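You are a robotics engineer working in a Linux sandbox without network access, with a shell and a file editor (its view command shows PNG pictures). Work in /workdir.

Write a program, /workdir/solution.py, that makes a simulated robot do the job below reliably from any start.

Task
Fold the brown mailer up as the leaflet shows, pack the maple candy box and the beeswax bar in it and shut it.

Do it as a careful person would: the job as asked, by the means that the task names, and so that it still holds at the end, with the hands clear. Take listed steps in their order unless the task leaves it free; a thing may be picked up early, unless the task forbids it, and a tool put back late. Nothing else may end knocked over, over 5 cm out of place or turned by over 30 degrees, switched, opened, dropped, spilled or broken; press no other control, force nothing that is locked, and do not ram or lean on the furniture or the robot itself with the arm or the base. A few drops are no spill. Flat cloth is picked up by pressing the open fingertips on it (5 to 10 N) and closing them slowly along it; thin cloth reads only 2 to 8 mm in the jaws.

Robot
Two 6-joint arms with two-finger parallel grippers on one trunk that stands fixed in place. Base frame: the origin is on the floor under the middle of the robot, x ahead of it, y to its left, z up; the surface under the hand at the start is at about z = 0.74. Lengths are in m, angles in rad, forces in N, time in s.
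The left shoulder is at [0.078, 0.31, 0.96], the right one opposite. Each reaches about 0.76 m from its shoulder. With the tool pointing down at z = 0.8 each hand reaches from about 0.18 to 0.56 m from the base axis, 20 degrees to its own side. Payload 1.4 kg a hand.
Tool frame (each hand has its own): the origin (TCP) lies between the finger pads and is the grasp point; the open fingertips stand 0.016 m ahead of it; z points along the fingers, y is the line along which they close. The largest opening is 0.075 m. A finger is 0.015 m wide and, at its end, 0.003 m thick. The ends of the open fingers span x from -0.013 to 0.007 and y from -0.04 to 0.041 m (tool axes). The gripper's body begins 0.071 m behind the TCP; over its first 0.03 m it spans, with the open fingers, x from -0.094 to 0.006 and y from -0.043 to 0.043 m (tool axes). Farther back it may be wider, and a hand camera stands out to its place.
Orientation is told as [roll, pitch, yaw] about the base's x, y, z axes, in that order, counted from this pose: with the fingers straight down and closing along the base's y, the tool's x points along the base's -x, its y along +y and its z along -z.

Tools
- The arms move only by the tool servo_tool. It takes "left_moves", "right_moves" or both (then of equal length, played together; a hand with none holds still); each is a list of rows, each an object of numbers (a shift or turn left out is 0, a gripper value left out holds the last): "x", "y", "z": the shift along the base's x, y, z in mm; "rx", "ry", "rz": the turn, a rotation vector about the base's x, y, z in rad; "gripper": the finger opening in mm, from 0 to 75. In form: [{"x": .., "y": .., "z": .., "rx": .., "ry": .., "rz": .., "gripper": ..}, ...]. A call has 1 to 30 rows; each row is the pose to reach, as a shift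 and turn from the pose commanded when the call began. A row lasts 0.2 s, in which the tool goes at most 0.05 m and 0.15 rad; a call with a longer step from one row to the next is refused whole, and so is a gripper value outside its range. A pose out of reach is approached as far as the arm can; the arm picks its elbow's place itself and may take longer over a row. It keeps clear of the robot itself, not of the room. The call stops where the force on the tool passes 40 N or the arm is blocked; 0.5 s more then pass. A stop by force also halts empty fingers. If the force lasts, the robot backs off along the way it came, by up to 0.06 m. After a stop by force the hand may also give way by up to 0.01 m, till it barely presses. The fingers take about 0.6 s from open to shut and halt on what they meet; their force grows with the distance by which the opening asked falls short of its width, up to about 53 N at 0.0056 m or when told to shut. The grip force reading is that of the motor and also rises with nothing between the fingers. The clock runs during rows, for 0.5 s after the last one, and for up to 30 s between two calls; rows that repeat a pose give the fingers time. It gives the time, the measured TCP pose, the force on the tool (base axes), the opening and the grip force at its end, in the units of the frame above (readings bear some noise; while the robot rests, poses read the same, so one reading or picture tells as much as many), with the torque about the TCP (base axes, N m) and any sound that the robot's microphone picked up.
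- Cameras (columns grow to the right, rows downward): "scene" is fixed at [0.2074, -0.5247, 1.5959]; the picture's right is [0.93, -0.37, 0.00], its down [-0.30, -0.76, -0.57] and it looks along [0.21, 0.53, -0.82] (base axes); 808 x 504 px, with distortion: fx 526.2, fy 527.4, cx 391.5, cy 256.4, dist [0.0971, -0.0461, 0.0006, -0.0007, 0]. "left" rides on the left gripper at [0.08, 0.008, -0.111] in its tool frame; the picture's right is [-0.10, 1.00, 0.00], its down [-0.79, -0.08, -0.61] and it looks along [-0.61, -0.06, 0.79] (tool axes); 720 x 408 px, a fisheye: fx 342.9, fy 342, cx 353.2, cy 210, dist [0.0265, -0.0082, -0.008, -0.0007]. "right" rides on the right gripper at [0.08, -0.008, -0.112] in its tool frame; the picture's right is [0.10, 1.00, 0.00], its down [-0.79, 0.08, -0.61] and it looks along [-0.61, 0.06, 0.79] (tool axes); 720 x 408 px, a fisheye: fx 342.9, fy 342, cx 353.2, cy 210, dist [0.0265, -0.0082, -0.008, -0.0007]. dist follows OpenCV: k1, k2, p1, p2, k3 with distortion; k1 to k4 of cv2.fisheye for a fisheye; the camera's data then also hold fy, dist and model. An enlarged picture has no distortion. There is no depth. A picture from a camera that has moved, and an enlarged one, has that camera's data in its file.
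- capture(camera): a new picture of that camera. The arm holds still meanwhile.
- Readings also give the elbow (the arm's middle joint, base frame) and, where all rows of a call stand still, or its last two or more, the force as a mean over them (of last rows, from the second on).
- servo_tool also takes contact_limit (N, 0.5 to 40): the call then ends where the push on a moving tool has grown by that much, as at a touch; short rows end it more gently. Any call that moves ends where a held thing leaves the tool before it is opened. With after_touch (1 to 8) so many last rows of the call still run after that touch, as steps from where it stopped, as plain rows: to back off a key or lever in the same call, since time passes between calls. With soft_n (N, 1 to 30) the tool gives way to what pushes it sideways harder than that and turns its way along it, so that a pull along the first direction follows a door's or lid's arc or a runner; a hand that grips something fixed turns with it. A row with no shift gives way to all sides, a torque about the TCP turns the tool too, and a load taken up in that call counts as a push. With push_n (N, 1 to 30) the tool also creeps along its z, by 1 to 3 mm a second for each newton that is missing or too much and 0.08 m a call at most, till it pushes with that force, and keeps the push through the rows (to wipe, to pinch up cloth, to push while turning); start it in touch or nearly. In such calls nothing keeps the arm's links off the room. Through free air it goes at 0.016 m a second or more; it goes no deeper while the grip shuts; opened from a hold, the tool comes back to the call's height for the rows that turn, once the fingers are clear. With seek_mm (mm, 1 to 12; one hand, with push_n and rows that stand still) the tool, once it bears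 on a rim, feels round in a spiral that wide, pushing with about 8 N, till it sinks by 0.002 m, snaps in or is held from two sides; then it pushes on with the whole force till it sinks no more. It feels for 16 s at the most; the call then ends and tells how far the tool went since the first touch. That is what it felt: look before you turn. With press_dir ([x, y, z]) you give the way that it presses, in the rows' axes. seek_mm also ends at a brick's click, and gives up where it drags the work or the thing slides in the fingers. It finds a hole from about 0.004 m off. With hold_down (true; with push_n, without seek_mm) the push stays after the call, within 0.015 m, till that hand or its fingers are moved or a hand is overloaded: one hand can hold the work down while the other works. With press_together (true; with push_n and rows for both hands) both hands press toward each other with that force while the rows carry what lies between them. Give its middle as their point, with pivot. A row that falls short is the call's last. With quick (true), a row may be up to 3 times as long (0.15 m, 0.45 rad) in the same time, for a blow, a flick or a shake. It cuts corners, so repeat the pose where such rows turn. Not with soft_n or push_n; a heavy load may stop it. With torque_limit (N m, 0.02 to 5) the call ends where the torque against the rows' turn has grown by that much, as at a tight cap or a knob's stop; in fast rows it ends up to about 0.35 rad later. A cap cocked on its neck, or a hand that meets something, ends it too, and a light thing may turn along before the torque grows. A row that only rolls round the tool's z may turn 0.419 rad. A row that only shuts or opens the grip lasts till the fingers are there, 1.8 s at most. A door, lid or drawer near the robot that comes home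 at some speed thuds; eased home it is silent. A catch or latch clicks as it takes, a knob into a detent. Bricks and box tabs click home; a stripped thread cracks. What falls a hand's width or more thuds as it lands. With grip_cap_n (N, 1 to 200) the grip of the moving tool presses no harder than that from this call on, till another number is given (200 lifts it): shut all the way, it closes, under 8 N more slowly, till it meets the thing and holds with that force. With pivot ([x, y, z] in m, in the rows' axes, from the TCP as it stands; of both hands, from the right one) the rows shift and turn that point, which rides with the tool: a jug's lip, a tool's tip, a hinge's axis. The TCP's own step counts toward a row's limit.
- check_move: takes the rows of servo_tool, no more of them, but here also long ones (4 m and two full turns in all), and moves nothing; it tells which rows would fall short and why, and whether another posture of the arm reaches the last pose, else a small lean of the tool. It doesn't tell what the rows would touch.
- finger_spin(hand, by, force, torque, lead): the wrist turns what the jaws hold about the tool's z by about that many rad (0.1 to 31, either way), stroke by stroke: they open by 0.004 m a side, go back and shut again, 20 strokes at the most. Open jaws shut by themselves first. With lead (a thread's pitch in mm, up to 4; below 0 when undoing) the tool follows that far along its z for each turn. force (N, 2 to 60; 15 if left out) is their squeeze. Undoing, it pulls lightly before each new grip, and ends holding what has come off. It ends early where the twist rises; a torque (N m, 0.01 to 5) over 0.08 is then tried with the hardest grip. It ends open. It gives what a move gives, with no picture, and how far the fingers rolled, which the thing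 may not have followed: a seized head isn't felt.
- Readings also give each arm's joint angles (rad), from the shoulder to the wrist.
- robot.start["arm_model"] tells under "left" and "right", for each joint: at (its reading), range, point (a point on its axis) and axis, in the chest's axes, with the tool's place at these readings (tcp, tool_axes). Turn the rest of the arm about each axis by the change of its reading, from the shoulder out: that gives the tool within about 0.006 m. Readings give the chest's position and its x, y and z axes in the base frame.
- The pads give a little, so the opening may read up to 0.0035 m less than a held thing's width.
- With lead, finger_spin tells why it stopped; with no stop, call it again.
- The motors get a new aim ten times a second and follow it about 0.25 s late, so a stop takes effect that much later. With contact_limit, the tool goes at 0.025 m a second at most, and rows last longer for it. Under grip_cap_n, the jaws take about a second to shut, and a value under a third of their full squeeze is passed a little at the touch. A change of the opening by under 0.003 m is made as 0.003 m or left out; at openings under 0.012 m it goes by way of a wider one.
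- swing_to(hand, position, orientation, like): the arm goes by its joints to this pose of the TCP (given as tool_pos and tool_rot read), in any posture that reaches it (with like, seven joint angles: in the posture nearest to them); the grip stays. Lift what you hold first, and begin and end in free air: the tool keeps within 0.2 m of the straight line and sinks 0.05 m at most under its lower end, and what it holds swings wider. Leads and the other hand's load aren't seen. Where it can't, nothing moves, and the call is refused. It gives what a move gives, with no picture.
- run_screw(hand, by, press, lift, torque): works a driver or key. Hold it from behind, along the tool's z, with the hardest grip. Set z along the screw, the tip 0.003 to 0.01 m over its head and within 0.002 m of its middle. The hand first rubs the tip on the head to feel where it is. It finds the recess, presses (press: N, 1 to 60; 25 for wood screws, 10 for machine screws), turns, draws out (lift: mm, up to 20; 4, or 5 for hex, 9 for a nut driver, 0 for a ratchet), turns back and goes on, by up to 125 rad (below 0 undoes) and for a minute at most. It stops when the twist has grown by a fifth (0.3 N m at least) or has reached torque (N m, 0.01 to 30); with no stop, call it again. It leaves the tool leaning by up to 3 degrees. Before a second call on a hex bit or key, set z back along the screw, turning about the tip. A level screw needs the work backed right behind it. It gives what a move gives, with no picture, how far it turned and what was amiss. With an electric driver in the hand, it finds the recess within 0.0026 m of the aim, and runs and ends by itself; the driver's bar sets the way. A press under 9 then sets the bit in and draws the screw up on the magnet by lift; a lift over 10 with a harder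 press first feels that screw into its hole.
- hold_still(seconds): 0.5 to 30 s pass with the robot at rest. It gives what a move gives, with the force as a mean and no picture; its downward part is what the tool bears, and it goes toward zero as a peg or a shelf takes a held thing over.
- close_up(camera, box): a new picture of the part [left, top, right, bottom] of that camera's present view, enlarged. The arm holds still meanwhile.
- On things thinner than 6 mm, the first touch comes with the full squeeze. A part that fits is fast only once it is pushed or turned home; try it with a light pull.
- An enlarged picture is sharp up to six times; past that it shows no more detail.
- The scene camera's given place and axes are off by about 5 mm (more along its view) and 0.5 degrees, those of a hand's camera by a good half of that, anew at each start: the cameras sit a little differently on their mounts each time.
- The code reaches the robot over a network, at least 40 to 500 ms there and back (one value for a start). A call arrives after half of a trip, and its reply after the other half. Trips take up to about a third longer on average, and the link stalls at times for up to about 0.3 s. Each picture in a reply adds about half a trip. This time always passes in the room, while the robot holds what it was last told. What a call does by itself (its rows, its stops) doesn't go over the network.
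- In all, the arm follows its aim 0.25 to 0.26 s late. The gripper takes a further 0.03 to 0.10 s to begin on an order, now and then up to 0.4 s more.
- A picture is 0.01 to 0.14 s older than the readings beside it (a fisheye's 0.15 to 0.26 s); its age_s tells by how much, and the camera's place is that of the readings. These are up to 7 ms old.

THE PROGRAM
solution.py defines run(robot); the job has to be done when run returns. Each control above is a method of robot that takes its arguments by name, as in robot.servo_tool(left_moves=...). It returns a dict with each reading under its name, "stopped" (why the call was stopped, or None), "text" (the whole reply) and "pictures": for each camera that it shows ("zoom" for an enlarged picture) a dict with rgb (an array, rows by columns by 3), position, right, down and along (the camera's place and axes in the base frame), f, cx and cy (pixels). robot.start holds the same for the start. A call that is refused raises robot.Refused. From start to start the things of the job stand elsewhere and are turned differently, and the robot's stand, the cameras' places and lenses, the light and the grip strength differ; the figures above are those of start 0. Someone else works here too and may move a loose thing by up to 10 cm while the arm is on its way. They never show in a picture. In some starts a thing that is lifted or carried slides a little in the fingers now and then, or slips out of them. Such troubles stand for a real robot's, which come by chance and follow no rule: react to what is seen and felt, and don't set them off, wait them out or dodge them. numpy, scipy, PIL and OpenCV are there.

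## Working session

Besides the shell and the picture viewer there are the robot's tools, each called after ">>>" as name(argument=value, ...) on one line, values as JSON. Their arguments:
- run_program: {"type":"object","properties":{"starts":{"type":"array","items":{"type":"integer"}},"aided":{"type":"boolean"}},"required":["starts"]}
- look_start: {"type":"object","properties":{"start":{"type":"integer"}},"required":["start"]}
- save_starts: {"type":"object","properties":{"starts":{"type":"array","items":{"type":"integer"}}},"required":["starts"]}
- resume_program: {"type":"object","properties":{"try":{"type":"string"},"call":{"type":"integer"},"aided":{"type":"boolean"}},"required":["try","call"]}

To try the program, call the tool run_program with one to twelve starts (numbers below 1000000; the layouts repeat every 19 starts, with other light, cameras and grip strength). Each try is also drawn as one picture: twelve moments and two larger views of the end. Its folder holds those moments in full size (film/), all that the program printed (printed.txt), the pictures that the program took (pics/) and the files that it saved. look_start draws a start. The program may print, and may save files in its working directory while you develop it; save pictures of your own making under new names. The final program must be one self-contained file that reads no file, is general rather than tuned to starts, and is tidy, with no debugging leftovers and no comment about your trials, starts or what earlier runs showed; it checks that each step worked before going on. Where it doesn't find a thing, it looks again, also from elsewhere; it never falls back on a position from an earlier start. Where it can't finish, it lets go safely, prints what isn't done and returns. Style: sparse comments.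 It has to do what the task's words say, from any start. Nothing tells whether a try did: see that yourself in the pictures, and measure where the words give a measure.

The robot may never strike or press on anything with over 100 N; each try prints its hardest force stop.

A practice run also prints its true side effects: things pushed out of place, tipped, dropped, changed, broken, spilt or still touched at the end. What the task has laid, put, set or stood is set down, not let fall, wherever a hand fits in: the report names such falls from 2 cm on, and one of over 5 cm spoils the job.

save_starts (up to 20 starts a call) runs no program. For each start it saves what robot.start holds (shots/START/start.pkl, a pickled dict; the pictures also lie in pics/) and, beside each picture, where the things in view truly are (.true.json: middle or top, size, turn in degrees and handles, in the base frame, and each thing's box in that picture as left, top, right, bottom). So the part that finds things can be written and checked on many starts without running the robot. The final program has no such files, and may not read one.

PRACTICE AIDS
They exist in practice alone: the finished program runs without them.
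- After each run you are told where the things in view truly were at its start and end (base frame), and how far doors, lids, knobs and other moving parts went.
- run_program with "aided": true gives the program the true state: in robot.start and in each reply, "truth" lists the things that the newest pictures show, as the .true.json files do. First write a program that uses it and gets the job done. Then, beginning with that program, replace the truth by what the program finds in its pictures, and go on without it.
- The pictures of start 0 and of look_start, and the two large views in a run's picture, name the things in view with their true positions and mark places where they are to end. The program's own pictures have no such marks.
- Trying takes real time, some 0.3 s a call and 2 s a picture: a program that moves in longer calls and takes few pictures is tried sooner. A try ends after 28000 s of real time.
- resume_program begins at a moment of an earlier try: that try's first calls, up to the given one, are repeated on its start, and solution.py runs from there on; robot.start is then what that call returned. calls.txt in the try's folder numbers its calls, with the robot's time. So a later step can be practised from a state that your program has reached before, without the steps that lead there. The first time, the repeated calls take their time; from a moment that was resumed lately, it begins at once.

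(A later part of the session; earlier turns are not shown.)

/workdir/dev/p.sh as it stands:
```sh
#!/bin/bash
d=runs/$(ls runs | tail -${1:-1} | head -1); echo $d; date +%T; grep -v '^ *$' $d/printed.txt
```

```bash
cd /workdir && dev/p.sh | grep -v tight
```

```text
runs/068_start4
12:34:45
132   320s pinch      l [127.9  97.1 101.5] e[-0.6 -1.6  0.5] F[ 3.9  0.2 -1.4] g2 | 383,1,2,-2d,t1 front=75 back=61 lid=-26 Lfe=86? Lbe=81 Lw=28 Rfe=85 Rbe=79 Rw=9
134   327s lid 15     l [ 36.9 100.6 122.9] e[-1.3 -1.3 -0.7] F[ 2.1 -0.6 -0.8] g2 | 383,1,1,-2d,t0 back=93? lid=13 Lw=-5
135   331s rel        l [ 52.7 100.7 124.8] e[-0.4 -1.2 -0.6] F[-1.5 -0.2  0.6] g70 | 383,1,1,-2d,t0 back=85? lid=2 Lw=1
136   333s off        l [ 64.2 148.7 125.8] e[ 1.9 -0.3  0.7] F[-2.1 -0.9  0.9] g70 | 383,1,1,-2d,t0 
136   333s MARK backL | 383,1,1,-2d,t0 front=74? back=85? lid=2? Lfe=86 Lbe=80 Rfe=85 Rbe=79 Rw=9
141   346s pinch      r [-64.7  45.8  31.1] e[-1.8  0.8 -2.1] F[ 0.1 -0.3  0.5] g2 | 380,2,1,-2d,t0 
142   348s lifted     r [-54.5  54.9  36.2] e[ 0.6  5.4 -3.2] F[ 1.8 -1.4 -0.6] g2 | 384,-6,9,-2d,t5 front=88 back=82 Ro=5
143   350s under      l [ -7.5 198.2   8.2] e[ 0.5  0.2 -2.8] F[-0.5 -0.2  1. ] g0 | 383,-6,9,-2d,t5 
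145   354s set        r [-55.5  45.4  32. ] e[-0.4  0.4 -2.3] F[ 0.7  1.6 18.2] g2 | 383,0,1,-3d,t0 Lo=15 Lt=8 Li=7 Ro=1
146   357s up         l [-12.2  80.  109. ] e[-4.  -1.9 -0.1] F[ 1.5  1.2 -0.6] g72 | 383,0,1,-3d,t0 back=80 Lfe=90 Lbe=90 Lo=90
147   359s 70         l [-11.7  44.6  81.5] e[-3.7 -2.7 -1.2] F[-0.5  0.6  3.1] g72 | 383,0,0,-3d,t0 Lt=60 Li=14
148   361s 102        l [-10.4  39.   55. ] e[-2.6 -0.9 -1.9] F[-1.3  0.6  2.9] g68 | 383,0,0,-3d,t0 Lt=64 Li=46
149   366s squeezed   l [-9.2 80.5 14.8] e[-1.2 -0.2  0.8] F[-2.5  1.7  2.6] g9 | 383,0,0,-3d,t0 Lt=68 Li=112
150   367s eased      l [-8.  69.1 14.8] e[ 0.1 -3.1  0.8] F[-1.1  0.8  1. ] g26 | 383,0,0,-3d,t0 Lt=62 Li=106
151   370s free       l [-5.8 80.8 85.7] e[ 2.2 -2.2  3.7] F[ 0.4  0.2 -1.2] g0 | 383,0,1,-3d,t0 Lfe=86 Lbe=81 Lo=52 Lt=38 Li=64
152   373s pressed    l [-9.  73.2 69.9] e[-1.  -9.8  1.9] F[-0.3 -0.9 19.5] g0 | 383,0,0,-3d,t0 Lbe=94 Lo=56 Li=77
154   378s off        l [-53.8 170.6 117.6] e[ 6.2  0.6 -2.4] F[-1.3 -1.2 -1.6] g50 | 383,0,0,-3d,t0 front=85? Lbe=81 Lo=51 Li=60
154   378s MARK rollL | 383,0,0,-3d,t0 front=85? back=80? Lfe=86 Lbe=81 Lo=51 Lt=37 Li=60 Rfe=85 Rbe=79 Rw=9
159   389s pinch      l [-57.7  44.1  34.3] e[-1.1 -0.9  0. ] F[ 0.1 -0.1  0.9] g2 | 381,-1,1,-4d,t0 lid=1? Lo=40
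161   395s back       r [64.  71.2 41.5] e[ 2.   1.2 -0.5] F[ 2.5  0.5 -1.4] g0 | 382,-1,1,-4d,t0 front=88 back=85
162   397s rel        r [ -6.4 238.4  73.5] e[ 1.6 -1.6  3.5] F[ 1.3  0.4 -0.3] g0 | 382,-1,1,-4d,t0 
163   399s lifted     l [-55.6  53.7  38.5] e[-0.4  4.2 -0.8] F[2.3 0.3 1. ] g2 | 381,5,9,-4d,t6 Ro=20?
164   402s under      r [ -8.1 197.9  11.2] e[-0.1 -0.1  0.2] F[-1.3  0.3  1.1] g0 | 381,5,9,-4d,t6 Ro=0
166   405s set        l [-55.7  44.5  34.2] e[-0.5 -0.5 -0.2] F[-0.9  2.1 20.3] g2 | 382,1,1,-4d,t0 Lt=37 Ro=15 Rt=8 Ri=7
167   408s up         r [-11.3  80.7 108.8] e[-3.1 -1.2 -0.3] F[0.  2.6 1.9] g72 | 382,1,1,-4d,t0 back=80? Rfe=90 Rbe=90 Ro=90
168   410s 70         r [-10.6  45.   81.5] e[-2.7 -2.3 -1.1] F[-2.2  1.8  3.5] g72 | 382,1,1,-4d,t0 Rt=58 Ri=15
169   412s 102        r [-9.2 39.2 55.5] e[-1.2 -0.8 -1.5] F[-0.5  2.2  2.7] g68 | 382,1,1,-4d,t0 Rt=63 Ri=46
170   417s squeezed   r [-8.3 80.1 15. ] e[-0.3 -0.6  1. ] F[-1.1  1.9  0.9] g9 | 382,1,0,-4d,t0 Rt=68 Ri=112
171   419s eased      r [-6.9 70.2 16.2] e[ 1.3 -1.9  2.2] F[-1.   0.5  0.6] g26 | 382,1,1,-4d,t0 Rt=62 Ri=107
172   422s free       r [-3.1 81.  83.6] e[ 4.9 -2.   1.6] F[ 0.1  0.4 -2.1] g0 | 382,1,1,-4d,t0 Rfe=85 Rbe=80 Ro=53 Rt=38 Ri=64
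173   424s pressed    r [-7.2 76.4 69.7] e[ 0.8 -6.6  1.7] F[-0.5 -0.1 18.4] g0 | 382,1,0,-4d,t0 Rbe=90 Rt=42 Ri=75
175   430s off        r [-55.7 170.1 119.9] e[ 4.3  0.1 -0.1] F[-2.   0.5 -0.5] g50 | 382,1,0,-4d,t0 front=85? Li=59 Rbe=79 Ro=51 Rt=37 Ri=61
175   430s MARK rollR | 382,1,0,-4d,t0 front=85? back=81? Lfe=85 Lbe=81 Lo=40 Lt=36 Li=59 Rfe=85 Rbe=79 Ro=51 Rt=37 Ri=61 Rw=9
real 184
```

```bash
cd /workdir && ls && ls dev src && wc -l src/* dev/*.py && cat src/a_core.py
```

```text
dev
pics
runs
shots
solution.py
src
start0
dev:
a.png
base.py
cal1.pkl
cal1.py
cal2.py
cam.py
dry.py
e1.py
e2.py
e3.py
e4.py
e5.py
e6.py
e7.py
e8.py
e9.py
flat.py
geo0.py
harness.py
hid1.pkl
id.py
k1.py
k2.py
lib0.py
lib1.py
m0.png
m1.png
m2.png
m3.png
mk.py
mont.py
p.sh
plan.py
poses.pkl
t.py
tr.py
tr2.py
x1.py
x2.py
x3.py
y0.py
y1.py
y2.py
y3.py
y4.py
z1.py

src:
a_core.py
b_motion.py
c_vision.py
d_job.py
   187 src/a_core.py
   181 src/b_motion.py
   137 src/c_vision.py
    58 src/d_job.py
    33 dev/base.py
    18 dev/cal1.py
    54 dev/cal2.py
    20 dev/cam.py
    41 dev/dry.py
    24 dev/e1.py
    22 dev/e2.py
    34 dev/e3.py
    21 dev/e4.py
    19 dev/e5.py
    46 dev/e6.py
    23 dev/e7.py
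    31 dev/e8.py
    36 dev/e9.py
    76 dev/flat.py
    45 dev/geo0.py
    78 dev/harness.py
    16 dev/id.py
    33 dev/k1.py
    10 dev/k2.py
    98 dev/lib0.py
    56 dev/lib1.py
     8 dev/mk.py
    16 dev/mont.py
    89 dev/plan.py
     7 dev/t.py
    23 dev/tr.py
    22 dev/tr2.py
    57 dev/x1.py
    14 dev/x2.py
    19 dev/x3.py
    22 dev/y0.py
    22 dev/y1.py
    55 dev/y2.py
    54 dev/y3.py
    24 dev/y4.py
    18 dev/z1.py
  1847 total
"""Folds the mailer, packs the candy box and the beeswax bar, and shuts the lid.

Lengths are in mm and hinge angles in degrees. The mailer's frame has its origin on the table under
the middle of its base, u from the front wall toward the lid, v to the left and z up.
"""
import re

import cv2
import numpy as np
from scipy.ndimage import map_coordinates
from scipy.optimize import least_squares
from scipy.spatial.transform import Rotation

TABLE = 740.0
CARD = 2.8
TIP = 16.0
DOWN = np.diag([-1.0, 1.0, -1.0])
UP = np.array([0.0, 0.0, 1.0])
LEFT, RIGHT = 1, -1


class Trouble(Exception):
    """A step did not work."""


def turn(vector):
    return cv2.Rodrigues(np.asarray(vector, float))[0]


def turn_of(R):
    return Rotation.from_matrix(R).as_rotvec()


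def Rx(deg):
    return turn([np.radians(deg), 0, 0])


def Ry(deg):
    return turn([0, np.radians(deg), 0])


def Rz(deg):
    return turn([0, 0, np.radians(deg)])


def cos(deg):
    return np.cos(np.radians(deg))


def sin(deg):
    return np.sin(np.radians(deg))


def norm(v):
    return np.linalg.norm(v, axis=-1)


# ---------------------------------------------------------------- the arms' geometry

JOINT_RANGE = np.array([[-2.58, -1.54, 0.03, -1.54, 0.03, -2.06], [2.58, 2.06, 3.05, 1.54, 3.11, 2.06]])
AXES = np.array([[0, 0, 1], [0, 1, 0], [0, 1, 0], [0, 1, 0], [0, 0, -1], [1, 0, 0]], float)
LINKS = np.array([[20, 0, 0], [0, 0, 264], [245, 0, 60], [74, 0, 0], [0, 0, 0], [182.3, 0, -44]], float)
FLANGE = np.array([[0.0, 0, 1], [0, 1, 0], [-1, 0, 0]])
RAISED = np.array([0, 0, np.pi / 2, 0, np.pi / 2, 0])


def forward(side, q):
    """Fingertip, tool axes, and each joint's point and axis."""
    p, R, points, axes = np.array([60.0, 300 * side, 960]), np.eye(3), [], []
    for axis, link, angle in zip(AXES, LINKS, q - RAISED):
        points.append(p)
        axes.append(R @ axis)
        R = R @ turn(axis * angle)
        p = p + R @ link
    return p, R @ FLANGE, np.array(points), np.array(axes)


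def inverse(side, p, R):
    """Joint angles for a fingertip pose, and the margin to their limits (negative: out of reach)."""
    R = R @ FLANGE.T
    x, y, z = p - R @ LINKS[5] - [60, 300 * side, 960]
    azimuth = np.arctan2(y, x)
    R = turn([0, 0, -azimuth]) @ R
    pitch = np.arctan2(-R[2, 0], R[0, 0])
    x, z = np.hypot(x, y) - 20 - 74 * np.cos(pitch), z + 74 * np.sin(pitch)
    upper, fore = 264, np.hypot(245, 60)
    stretch = (x * x + z * z - upper ** 2 - fore ** 2) / (2 * upper * fore)
    bend = np.arccos(np.clip(stretch, -1, 1))
    shoulder = np.arctan2(x, z) - np.arctan2(fore * np.sin(bend), upper + fore * np.cos(bend))
    elbow = bend + np.arctan2(60, 245)
    q = np.array([azimuth, shoulder, elbow, pitch - shoulder - elbow + np.pi / 2,
                  np.arccos(np.clip(R[1, 0], -1, 1)), np.arctan2(-R[1, 2], R[1, 1])])
    margin = min((q - JOINT_RANGE[0]).min(), (JOINT_RANGE[1] - q).min(), 1 - stretch)
    return np.clip(q, *JOINT_RANGE), margin


def arm_balls(side, q, gap):
    """The arm as spheres: rows of x, y, z and radius."""
    p, R, joints, axes = forward(side, q)
    hand = [(x, s * (gap / 2 + r), z, r) for s in (-1, 1)
            for z, back, r in ((-3, -5, 2), (-12, -13, 3), (-24, -24, 4), (-38, -36, 7), (-54, -56, 10))
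            for x in np.linspace(back + r, 6.5 - r, 4)]
    hand += [(x, y, -80, 16) for x in (-10, -32, -55, -78) for y in (-30, 0, 30)]
    hand += [(-44, 0, z, 30) for z in (-115, -140, -165, -185)] + [(-85, 0, -112, 16)]
    hand += [(x, 6 * side, -140, 8) for x in (0, 20, 40, 60)] + [(88, 8 * side, -137, 16)]
    hand = np.array(hand, float)
    links = [(*(joints[4] - axes[4] * d), 33) for d in (30, 55)]
    links += [(*(joints[i] + (joints[i + 1] - joints[i]) * t), 40) for i in (1, 2) for t in np.linspace(0.3, 1, 6)]
    return np.r_[np.c_[p + hand[:, :3] @ R.T, hand[:, 3]], links]


def chest_room(balls):
    x, z, radius = balls[:-12, [0, 2, 3]].T
    return (np.hypot(np.maximum(x - 180, 0), np.maximum(np.abs(z - 868) - 25, 0)) - radius).min()


def room_between(a, b):
    return (norm(a[:, None, :3] - b[None, :, :3]) - a[:, None, 3] - b[None, :, 3]).min()


# ---------------------------------------------------------------- the mailer's geometry

def mirrored(half):
    return half + [(u, -v) for u, v in half[::-1] if v]


def blank():
    """Each panel's parent, a point on its hinge, its direction from the hinge, and its flat outline."""
    panels = {
        'base': (None, (0, 0), (1, 0), mirrored([(-54, 88.3), (54, 88.3)])),
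        'front': ('base', (-54, 0), (-1, 0), mirrored([(-107, 0), (-110, 7), (-117, 10), (-117, 85), (-54, 85)])),
        'back': ('base', (54, 0), (1, 0), mirrored([(54, 85), (117.1, 85)])),
        'lid': ('back', (117.1, 0), (1, 0), mirrored([(117.1, 77), (221.6, 77)])),
        'tuck': ('lid', (221.6, 0), (1, 0), mirrored([(221.6, 72.4), (257, 72.4), (266, 70.5), (273, 66),
                                                      (277.4, 59.3), (279.2, 51)]))}
    ear = [(57.7, 85), (57.7, 130.7), (61.8, 134.7), (99, 134.7), (113.7, 110), (115.2, 85)]
    flaps = {
        'front ear': ('front', 85, [(-u, v) for u, v in ear[::-1]]),
        'back ear': ('back', 85, ear),
        'wing': ('lid', 77, [(120.5, 77), (121.5, 86), (124.5, 93), (131, 103.7), (141.2, 114.2),
                             (154.2, 124.2), (165.2, 130.9), (196.5, 130.9), (215.7, 77)]),
        'outer': ('base', 88.3, [(-55.7, 88.3), (-55.7, 151.3), (55.7, 151.3), (55.7, 88.3)]),
        'top': ('outer', 151.3, [(-52, 151.3), (-52, 158.2), (52, 158.2), (52, 151.3)]),
        'inner': ('top', 158.2, [(-51.8, 158.2), (-48.6, 218.9), (-40.3, 218.9), (-37, 221.7), (-20.5, 221.7),
                                 (-17, 218.9), (17, 218.9), (20.5, 221.7), (37, 221.7), (40.3, 218.9),
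                                 (48.6, 218.9), (51.8, 158.2)])}
    for side in (LEFT, RIGHT):
        for name, (parent, hinge, outline) in flaps.items():
            panels[name, side] = (parent if parent in panels else (parent, side), (0, side * hinge), (0, side),
                                  [(u, side * v) for u, v in outline[::side]])
    return {name: (parent, np.array([*hinge, CARD / 2]), np.array([*out, 0.0]), np.array(outline, float))
            for name, (parent, hinge, out, outline) in panels.items()}


PANELS = blank()


class Mailer:
    """Where the mailer lies and how far each hinge is folded."""

    def __init__(self, values):
        self.values = {'z': 0.0, **{name: 0.0 for name in PANELS}, **values}
        self.origin = np.array([self['x'], self['y'], TABLE + self['z']])
        self.R = Rz(self['yaw'])

    def __getitem__(self, key):
        return self.values[key]

    def changed(self, values):
        return Mailer({**self.values, **values})

    def world(self, p):
        return self.origin + np.asarray(p, float) @ self.R.T

    def local(self, p):
        return (p - self.origin) @ self.R

    def frames(self):
        """For each panel, R and t that take its flat coordinates to the base frame."""
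        frames = {None: (self.R, self.origin)}
        for name, (parent, hinge, out, _) in PANELS.items():
            R, t = frames[parent]
            folded = R @ turn(np.radians(self[name]) * np.array([out[1], -out[0], 0]))
            frames[name] = folded, t + (R - folded) @ hinge
        del frames[None]
        return frames
```

```bash
cd /workdir && cat src/b_motion.py
```

```text
# ---------------------------------------------------------------- moving the arms

STIFFNESS = np.array([80, 80, 80, 10, 10, 10.0])
DEADBAND = np.array([5.5, 7.7, 2, 12, 9.5, 11]) * 1e-3
DEADBAND_PER_LOAD = np.array([0, 1.7, 2.5, 5, 18, 0]) * 1e-3
SAG = np.array([0, 0.37, 0.47, 0, 5, 0]) * 1e-3
GIVE = np.array([0.05, 0.05, 0.03, 0.27, 0.2, 0.15])
PLAY = np.array([0.12, 0, 0, 0.13, 0.15, 0.06])
WEIGHTS = (np.arange(6)[:, None] <= [1, 2, 3, 5]) * [14.4, 9.6, 8.5, 6.9]
USUAL_TRIM = np.array([0] * 10 + [-0.85] + [0] * 6)
TRIM_SPREAD = np.array([0.8, 0.5, 0.5, 3, 3, 3, 15, 8, 5, 0.3, 0.2, 2.5, 2.5, 2.5, 0.3, 0.3, 0.3])


class Aim:
    """A pose of the point between the fingertips, the opening, the force to press with, and mm a row."""

    def __init__(self, p, R, gap, force=(0, 0, 0), pace=35):
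        self.p, self.R, self.gap, self.force, self.pace = np.array(p, float), R, gap, np.array(force, float), pace

    def toward(self, other, t):
        return Aim(self.p + (other.p - self.p) * t, turn(turn_of(other.R @ self.R.T) * t) @ self.R,
                   self.gap + (other.gap - self.gap) * t, self.force + (other.force - self.force) * t)

    def steps_to(self, other, length, angle):
        return max(norm(other.p - self.p) / length, norm(turn_of(other.R @ self.R.T)) / angle,
                   norm(other.force - self.force) / 4, abs(other.gap - self.gap) / 25)

    def shifted(self, by=(0, 0, 0), gap=None, force=(0, 0, 0), pace=35):
        return Aim(self.p + by, self.R, self.gap if gap is None else gap, force, pace)

    def turned(self, pivot, R):
        return Aim(pivot + R @ (self.p - pivot), R @ self.R, self.gap, R @ self.force, self.pace)

    def row(self, start):
        shift = self.p - start.p - (self.R - start.R)[:, 2] * TIP
        values = np.r_[shift, turn_of(self.R @ start.R.T), np.clip(self.gap, 0, 75)]
        return dict(zip(('x', 'y', 'z', 'rx', 'ry', 'rz', 'gripper'), map(float, values)))


class Arm:
    """One arm. Its trim holds what the motors' readings miss: six joint offsets, a shift of the hand,
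    a tilt of the arm's foot, and a shift and turn of the camera on its mount."""

    def __init__(self, side, start):
        self.side, self.name = side, 'left' if side == LEFT else 'right'
        self.trim = USUAL_TRIM.copy()
        model = start['arm_model'][self.name]
        R = Rotation.from_matrix(np.array(model['tool_axes']).T).as_matrix()
        self.sent = Aim((np.array(model['tcp']) + start['chest position']) * 1000 + R[:, 2] * TIP, R, 75)
        self.read(start)
        self.take_over(self.sent)
        view = View(start['pictures'][self.name])
        self.mount = (view.p - self.reading.p) @ self.reading.R, self.reading.R.T @ view.R

    def read(self, reply):
        R = Rotation.from_euler('xyz', reply[self.name + '_tool_rot']).as_matrix() @ DOWN
        self.gap = reply[self.name + '_finger_gap'] * 1000
        self.reading = Aim(np.array(reply[self.name + '_tool_pos']) * 1000 + R[:, 2] * TIP, R, self.gap)
        self.motors = inverse(self.side, self.reading.p, R)[0]
        self.torque = STIFFNESS * (inverse(self.side, self.sent.p, self.sent.R)[0] - self.motors)
        self.q = self.motors + self.error(self.motors, self.torque, self.trim)
        self.p, self.R = forward(self.side, self.q)[:2]
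        self.force = np.array(reply[self.name + '_wrist_force'])

    def weight(self, q):
        """The torque that gravity puts on each joint."""
        p, R, joints, axes = forward(self.side, q)
        centres = np.array([joints[1:3].mean(0), joints[2:4].mean(0), joints[4], p + R @ [-44, 0, -120]])
        levers = WEIGHTS @ centres - WEIGHTS.sum(1)[:, None] * joints
        return (np.cross(UP, levers) * axes).sum(1) / 1000

    def error(self, motors, torque, trim):
        """How far the joints truly stand from the motors."""
        p, _, joints, axes = forward(self.side, motors)
        jacobian = np.r_[np.cross(axes, p - joints).T, axes.T]
        tilt = np.radians([*trim[9:11], 0])
        shift, lean = np.linalg.solve(jacobian, np.c_[[*trim[6:9], 0, 0, 0], [*np.cross(tilt, p - joints[0]), *tilt]]).T
        load = self.weight(motors) - torque
        return (np.radians(trim[:6] + GIVE * load + PLAY * np.tanh(load / 0.1))
                + shift / max(1, np.abs(shift).max() / 0.168) + lean)

    def motors_for(self, q, torque=0):
        motors = q
        for _ in range(3):
            motors = q - self.error(motors, torque, self.trim)
        return motors

    def camera(self, motors, torque, trim):
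        p, R = forward(self.side, motors + self.error(motors, torque, trim))[:2]
        return p + R @ (self.mount[0] + trim[11:14]), R @ turn(np.radians(trim[14:])) @ self.mount[1]

    def balls(self, aim):
        return arm_balls(self.side, inverse(self.side, aim.p, aim.R)[0], aim.gap)

    def room(self, aim):
        """Roughly how many mm the aim stays off the joints' limits and the robot's chest."""
        q, margin = inverse(self.side, aim.p, aim.R)
        if margin < 0:
            return 200 * margin
        motors = q - self.error(q, 0, self.trim)
        margin = min(margin, (motors - JOINT_RANGE[0]).min(), (JOINT_RANGE[1] - motors).min())
        return min(200 * margin, *(chest_room(arm_balls(self.side, angles, aim.gap)) for angles in (q, motors)))

    def take_over(self, commanded):
        self.sent, self.aim = commanded, Aim(self.p, self.R, commanded.gap)
        self.last_q, self.heading = self.q, np.zeros(6)

    def command(self, aim):
        """The pose to command so that soft, sticky joints come to the aim and press as it asks."""
        q = inverse(self.side, aim.p, aim.R)[0]
        self.heading = np.clip(self.heading + (q - self.last_q) / 0.002, -1, 1)
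        self.last_q = q
        p, _, joints, axes = forward(self.side, q)
        weight = self.weight(q)
        lead = (DEADBAND + DEADBAND_PER_LOAD * np.abs(weight)) * self.heading - SAG * weight
        torque = np.cross(axes, p - joints) @ aim.force / 1000 + STIFFNESS * lead
        return Aim(*forward(self.side, self.motors_for(q, torque) + torque / STIFFNESS)[:2], aim.gap)


class Hands:
    def __init__(self, robot):
        self.robot = robot
        self.left, self.right = self.arms = [Arm(side, robot.start) for side in (LEFT, RIGHT)]

    def other(self, arm):
        return self.right if arm is self.left else self.left

    def read(self, reply):
        self.reply = reply
        for arm in self.arms:
            arm.read(reply)

    def wait(self, seconds):
        self.read(self.robot.hold_still(seconds=seconds))

    def settle(self, arm):
        """A stop leaves the commanded pose unknown by a little; this sets it anew, in free air."""
        self.read(self.robot.swing_to(
            hand=arm.name, position=((arm.sent.p - arm.sent.R[:, 2] * TIP) / 1000).tolist(),
            orientation=Rotation.from_matrix(arm.sent.R @ DOWN).as_euler('xyz').tolist()))

    def go(self, arm, *aims, **options):
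        self.move({arm: aims}, **options)

    def move(self, paths, rest=0, carrying=False, **options):
        """Takes each arm through its aims."""
        commands = []
        for leg in range(max(map(len, paths.values()))):
            goals = {arm: aims[min(leg, len(aims) - 1)] for arm, aims in paths.items()}
            count = int(max(arm.aim.steps_to(goal, goal.pace, 0.125) for arm, goal in goals.items()) - 1e-6) + 1
            commands += [[arm.command(arm.aim.toward(goals[arm], (i + 1) / count)) if arm in goals else arm.sent
                          for arm in self.arms] for i in range(count)]
            for arm in goals:
                arm.aim = goals[arm]
        commands, moving = commands + commands[-1:] * rest, list(paths)
        while commands:
            rows = [[arm.sent for arm in self.arms]]
            for command in commands:
                pairs = list(zip(rows[-1], command))
                parts = int(max(a.steps_to(b, 46, 0.145) for a, b in pairs) - 1e-6) + 1
                rows += [[a.toward(b, (k + 1) / parts) for a, b in pairs] for k in range(parts)]
            rows, commands = rows[1:31], rows[31:]
            self.send(moving, rows, **options)
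            if self.reply['stopped'] or 'out of reach' in self.reply['text']:
                slid, moving = re.search(r'stopped in row (\d+).*held thing left', self.reply['text']), self.arms
                for arm in self.arms:
                    arm.sent = arm.reading.shifted(gap=arm.sent.gap)
                    if carrying or not slid:
                        arm.take_over(arm.sent)
                if carrying or not slid:
                    raise Trouble('an arm was stopped')
                commands = rows[int(slid[1]):] + commands or rows[-1:]
                options.pop('grip_cap_n', None)

    def send(self, moving, rows, **options):
        for arm, commands in zip(self.arms, zip(*rows)):
            if arm in moving:
                options[arm.name + '_moves'] = [command.row(arm.sent) for command in commands]
                arm.sent = commands[-1]
        self.read(self.robot.servo_tool(**options))
```

```bash
cd /workdir && cat src/c_vision.py src/d_job.py
```

```text
# ---------------------------------------------------------------- seeing

class View:
    """A picture and its camera."""

    def __init__(self, picture, pose=None):
        self.lens = picture
        self.p, self.R = pose or (np.array(picture['position']) * 1000, Rotation.from_matrix(
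            np.c_[picture['right'], picture['down'], picture['along']]).as_matrix())
        self.rgb = cv2.GaussianBlur(picture['rgb'].astype(np.float32), (0, 0), 0.7)
        red, _, blue = np.moveaxis(self.rgb, 2, 0)
        self.warmth = (red - blue) / (red + blue + 10)
        card = (self.warmth > 0.12) & (self.warmth < 0.4)
        self.blueness = blue - red * (np.median(blue[card] / red[card]) if card.any() else 0.6)

    def pixels(self, points, pose=None):
        p, R = pose or (self.p, self.R)
        x, y, z = np.moveaxis((points - p) @ R, -1, 0)
        k = self.lens.get('dist', [0] * 4)
        if self.lens.get('model') == 'fisheye':
            r = np.hypot(x, y) + 1e-9
            angle = np.minimum(np.arctan2(r, z), 1.45)
            gain = angle * np.polyval([*k[::-1], 1], angle ** 2) / r
            x, y = x * gain, y * gain
        else:
            x, y = x / z, y / z
            r2 = np.minimum(x * x + y * y, 1.2)
            gain = 1 + k[0] * r2 + k[1] * r2 ** 2 + 2 * k[2] * y + 2 * k[3] * x
            x, y = x * gain + k[3] * r2, y * gain + k[2] * r2
        f = self.lens['f']
        return np.stack([x * f + self.lens['cx'], y * self.lens.get('fy', f) + self.lens['cy']], -1)


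def sample(image, pixels):
    return map_coordinates(image, [pixels[..., 1], pixels[..., 0]], order=1)


def rim(step=3):
    """Points round each panel in flat coordinates: the panel's number, the point, and the way out of the panel."""
    rows = []
    for number, (_, _, _, outline) in enumerate(PANELS.values()):
        for a, b in zip(outline, np.roll(outline, -1, 0)):
            count, along = max(1, round(norm(b - a) / step)), (b - a) / norm(b - a)
            rows += [(number, *(a + (b - a) * (i + 0.5) / count), CARD / 2, -along[1], along[0], 0) for i in range(count)]
    rows = np.array(rows)
    return rows[:, 0].astype(int), rows[:, 1:4], rows[:, 4:]


RIM_PANEL, RIM, RIM_OUT = rim()


def placed(mailer, panel, points):
    R, t = map(np.array, zip(*mailer.frames().values()))
    return np.einsum('nij,...nj->...ni', R[panel], points) + t[panel]


def match_edges(mailer, view, reach):
    """Where the mailer's outline meets the blue table top near where it is expected."""
    half = UP * CARD / 2
    middle, along, out, over, under = view.pixels(placed(mailer, RIM_PANEL, np.array(
        [RIM, RIM + np.cross(RIM_OUT, UP), RIM + RIM_OUT, RIM + half, RIM - half])))
    normal = (along - middle)[:, ::-1] * [1, -1]
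    normal *= (np.sign(((out - middle) * normal).sum(1)) / (norm(normal) + 1e-9))[:, None]
    upper = (((over - under) * normal).sum(1) > 0)[:, None]
    edge = np.where(upper, over, under)
    cover = np.zeros(view.warmth.shape, np.uint8)
    for number in range(len(PANELS)):
        for face in (over, under):
            cv2.fillPoly(cover, [np.round(face[RIM_PANEL == number]).astype(np.int32)], 1)
    free = np.flatnonzero(sample(cover, edge + normal * 3) + sample(cover, edge + normal * 7) == 0)
    steps = np.arange(-reach - 3, reach + 3.1, 0.5)
    line = edge[free, None] + steps[:, None] * normal[free, None]
    warmth, blueness = sample(view.warmth, line), sample(view.blueness, line)
    level = (blueness[:, :-13] + blueness[:, 13:]) / 2
    before, after = level - blueness[:, 6:-7], level - blueness[:, 7:-6]
    crossing = (warmth[:, :-13] > 0.08) & (warmth[:, 13:] < -0.1) & (before > 0) & (after <= 0)
    offsets = np.where(crossing, steps[6:-7] + 0.5 * before / (np.abs(before - after) + 1e-9), 1e3)
    offset = offsets[np.arange(len(free)), np.abs(offsets).argmin(1)]
    found, offset = free[offset < 1e3], offset[offset < 1e3]
    return (RIM_PANEL[found], (RIM + np.where(upper, half, -half))[found],
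            edge[found] + normal[found] * offset[:, None], normal[found])


def fit(mailer, views, spread, slack=(0.7, 0.12), reaches=(20, 12, 7, 4, 3)):
    """Moves the values named in spread, and each camera within its slack, till the outline fits the pictures.

    Returns the mailer and the number of outline points that fit; the views are corrected in place."""
    poses = [(view.p, view.R) for view in views]
    scale = np.r_[list(spread.values()), np.tile(np.repeat(slack, 3), len(views))]

    def unpack(x):
        x = x * scale
        changed = mailer.changed({key: mailer[key] + dx for key, dx in zip(spread, x)})
        return changed, [(p + dx[:3], turn(np.radians(dx[3:])) @ R)
                         for (p, R), dx in zip(poses, x[len(spread):].reshape(-1, 6))]

    def misses(x):
        changed, cameras = unpack(x)
        return np.concatenate([((view.pixels(placed(changed, panel, points), camera) - pixels) * normal).sum(1)
                               for view, camera, (panel, points, pixels, normal) in zip(views, cameras, matches)])

    x, fitted = np.zeros(len(scale)), mailer
    for reach in reaches:
        matches = [match_edges(fitted, view, reach) for view in views]
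        r = misses(x)
        J = np.array([misses(x + e * 1e-3) - r for e in np.eye(len(x))]).T / 1e-3
        step = np.zeros(len(x))
        for _ in range(8):
            weight = 1 / np.hypot(1, (r + J @ step) * 8 / reach) / (reach / 3) ** 2
            step = -np.linalg.solve(J.T * weight @ J + np.eye(len(x)), J.T @ (weight * r) + x)
        x = x + step
        fitted, cameras = unpack(x)
        for view, camera in zip(views, cameras):
            view.p, view.R = camera
    return fitted, int((np.abs(misses(x)) < 0.8).sum())


CELL = 4
GRID = np.stack([*np.meshgrid(np.arange(-100, 1000, CELL), np.arange(-700, 700, CELL), indexing='ij')], -1)
GRID = np.concatenate([GRID, np.full((*GRID.shape[:2], 1), TABLE)], -1)


def find_blank(view):
    """The flat blank's place, by sliding its shape over the table."""
    warmth = sample(view.warmth, view.pixels(GRID))
    card, blue = ((warmth > 0.08) & (warmth < 0.45)).astype(np.float32), (warmth < -0.1).astype(np.float32)
    results = []
    for yaw in range(-60, 61, 4):
        shape = np.zeros((161, 161), np.float32)
        for _, _, _, outline in PANELS.values():
            cv2.fillPoly(shape, [np.round((outline @ Rz(yaw)[:2, :2].T)[:, ::-1] / CELL + 80).astype(np.int32)], 1)
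        margin = cv2.dilate(shape, np.ones((11, 11))) - shape
        score = cv2.filter2D(card - 3 * blue, -1, shape) + cv2.filter2D(2 * (blue - card), -1, margin)
        results.append((score.max(), *GRID[np.unravel_index(score.argmax(), score.shape)][:2], yaw))
    return Mailer(dict(zip(('x', 'y', 'yaw'), max(results)[1:])))


# ---------------------------------------------------------------- working with both hands

SURVEY = [(330, 200, 200, 0, 0, 45), (305, 140, 190, 10, -15, 0), (400, 250, 170, 0, 10, 100),
          (450, 150, 90, 25, 15, 80), (340, 300, 110, 0, -5, 75), (290, 150, 75, 30, -15, 50),
          (330, 90, 90, 55, -10, 10), (350, 100, 130, 35, -10, -25), (400, 80, 70, 45, 10, 60),
          (310, 130, 70, 30, 0, 110), (380, 200, 70, 5, 10, 70), (350, 170, 150, 15, 0, 90)]


class Workplace(Hands):
    """The hands, and what is known of the things on the table."""

    def at(self, arm, u, v, z, out=0, near=0, spin=0, yaw=0, roll=0, gap=0, finger=0, force=(0, 0, 0), pace=35,
           m=None, panel='base'):
        """An aim in the mailer's frame, or riding on one of its panels, with v counted toward the arm's own side.

        The hand leans out to that side and near to the robot; finger picks the pad that goes to the point."""
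        (axes, origin), side = (m or self.m).frames()[panel], arm.side
        R = axes @ Ry(-roll) @ Rz(yaw * side) @ Rx(-out * side) @ Ry(-near) @ Rz(-spin * side) @ DOWN
        return Aim(origin + axes @ [u, v * side, z] - R[:, 1] * side * finger * gap / 2, R, gap,
                   axes @ (np.array(force) * [1, side, 1]), pace)

    def view(self, arm):
        reply = self.robot.capture(camera=arm.name)
        return View(reply['pictures'][arm.name], arm.camera(arm.motors, arm.torque, arm.trim))

    def calibrate(self):
        """Finds both arms' trims from pictures of the flat blank."""
        shots = []
        for number, posture in enumerate(SURVEY):
            middle = Mailer({'x': 0, 'y': 0.4 * self.m['y'] + (0, 70, -70)[number % 3], 'yaw': 0})
            self.move({arm: [self.at(arm, *posture, gap=75, m=middle)] for arm in self.arms}, rest=2)
            for arm in self.arms:
                view = self.view(arm)
                if fit(self.m, [view], {}, (25, 5), (50, 40, 30, 30, 20, 14, 10, 6, 3, 3))[1] > 150:
                    shots.append((arm, arm.motors, arm.torque, self.m.local(view.p), self.m.R.T @ view.R))

        def unpack(x):
            trims = dict(zip(self.arms, USUAL_TRIM + x[3:].reshape(2, -1) * TRIM_SPREAD))
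            return trims, self.m.changed({k: self.m[k] + d for k, d in zip(('x', 'y', 'yaw'), x[:3] * [6, 6, 0.4])})

        def misses(x):
            trims, m = unpack(x)
            rows = [x]
            for arm, motors, torque, p_seen, R_seen in shots:
                p, R = arm.camera(motors, torque, trims[arm])
                rows += [(m.local(p + R[:, 2] * 150) - p_seen - R_seen[:, 2] * 150) / 0.7,
                         np.degrees(turn_of(m.R.T @ R @ R_seen.T)) / 0.12]
            return np.concatenate(rows)

        solution = least_squares(misses, np.zeros(3 + 2 * len(USUAL_TRIM)), loss='soft_l1', f_scale=2, ftol=1e-3)
        trims, self.m = unpack(solution.x)
        print('cal', len(shots), np.sqrt(np.mean(solution.fun ** 2)), self.m.origin, self.m['yaw'])  #D
        for arm in self.arms:
            arm.trim = trims[arm]
            arm.read(self.reply)
            arm.take_over(arm.sent)
```

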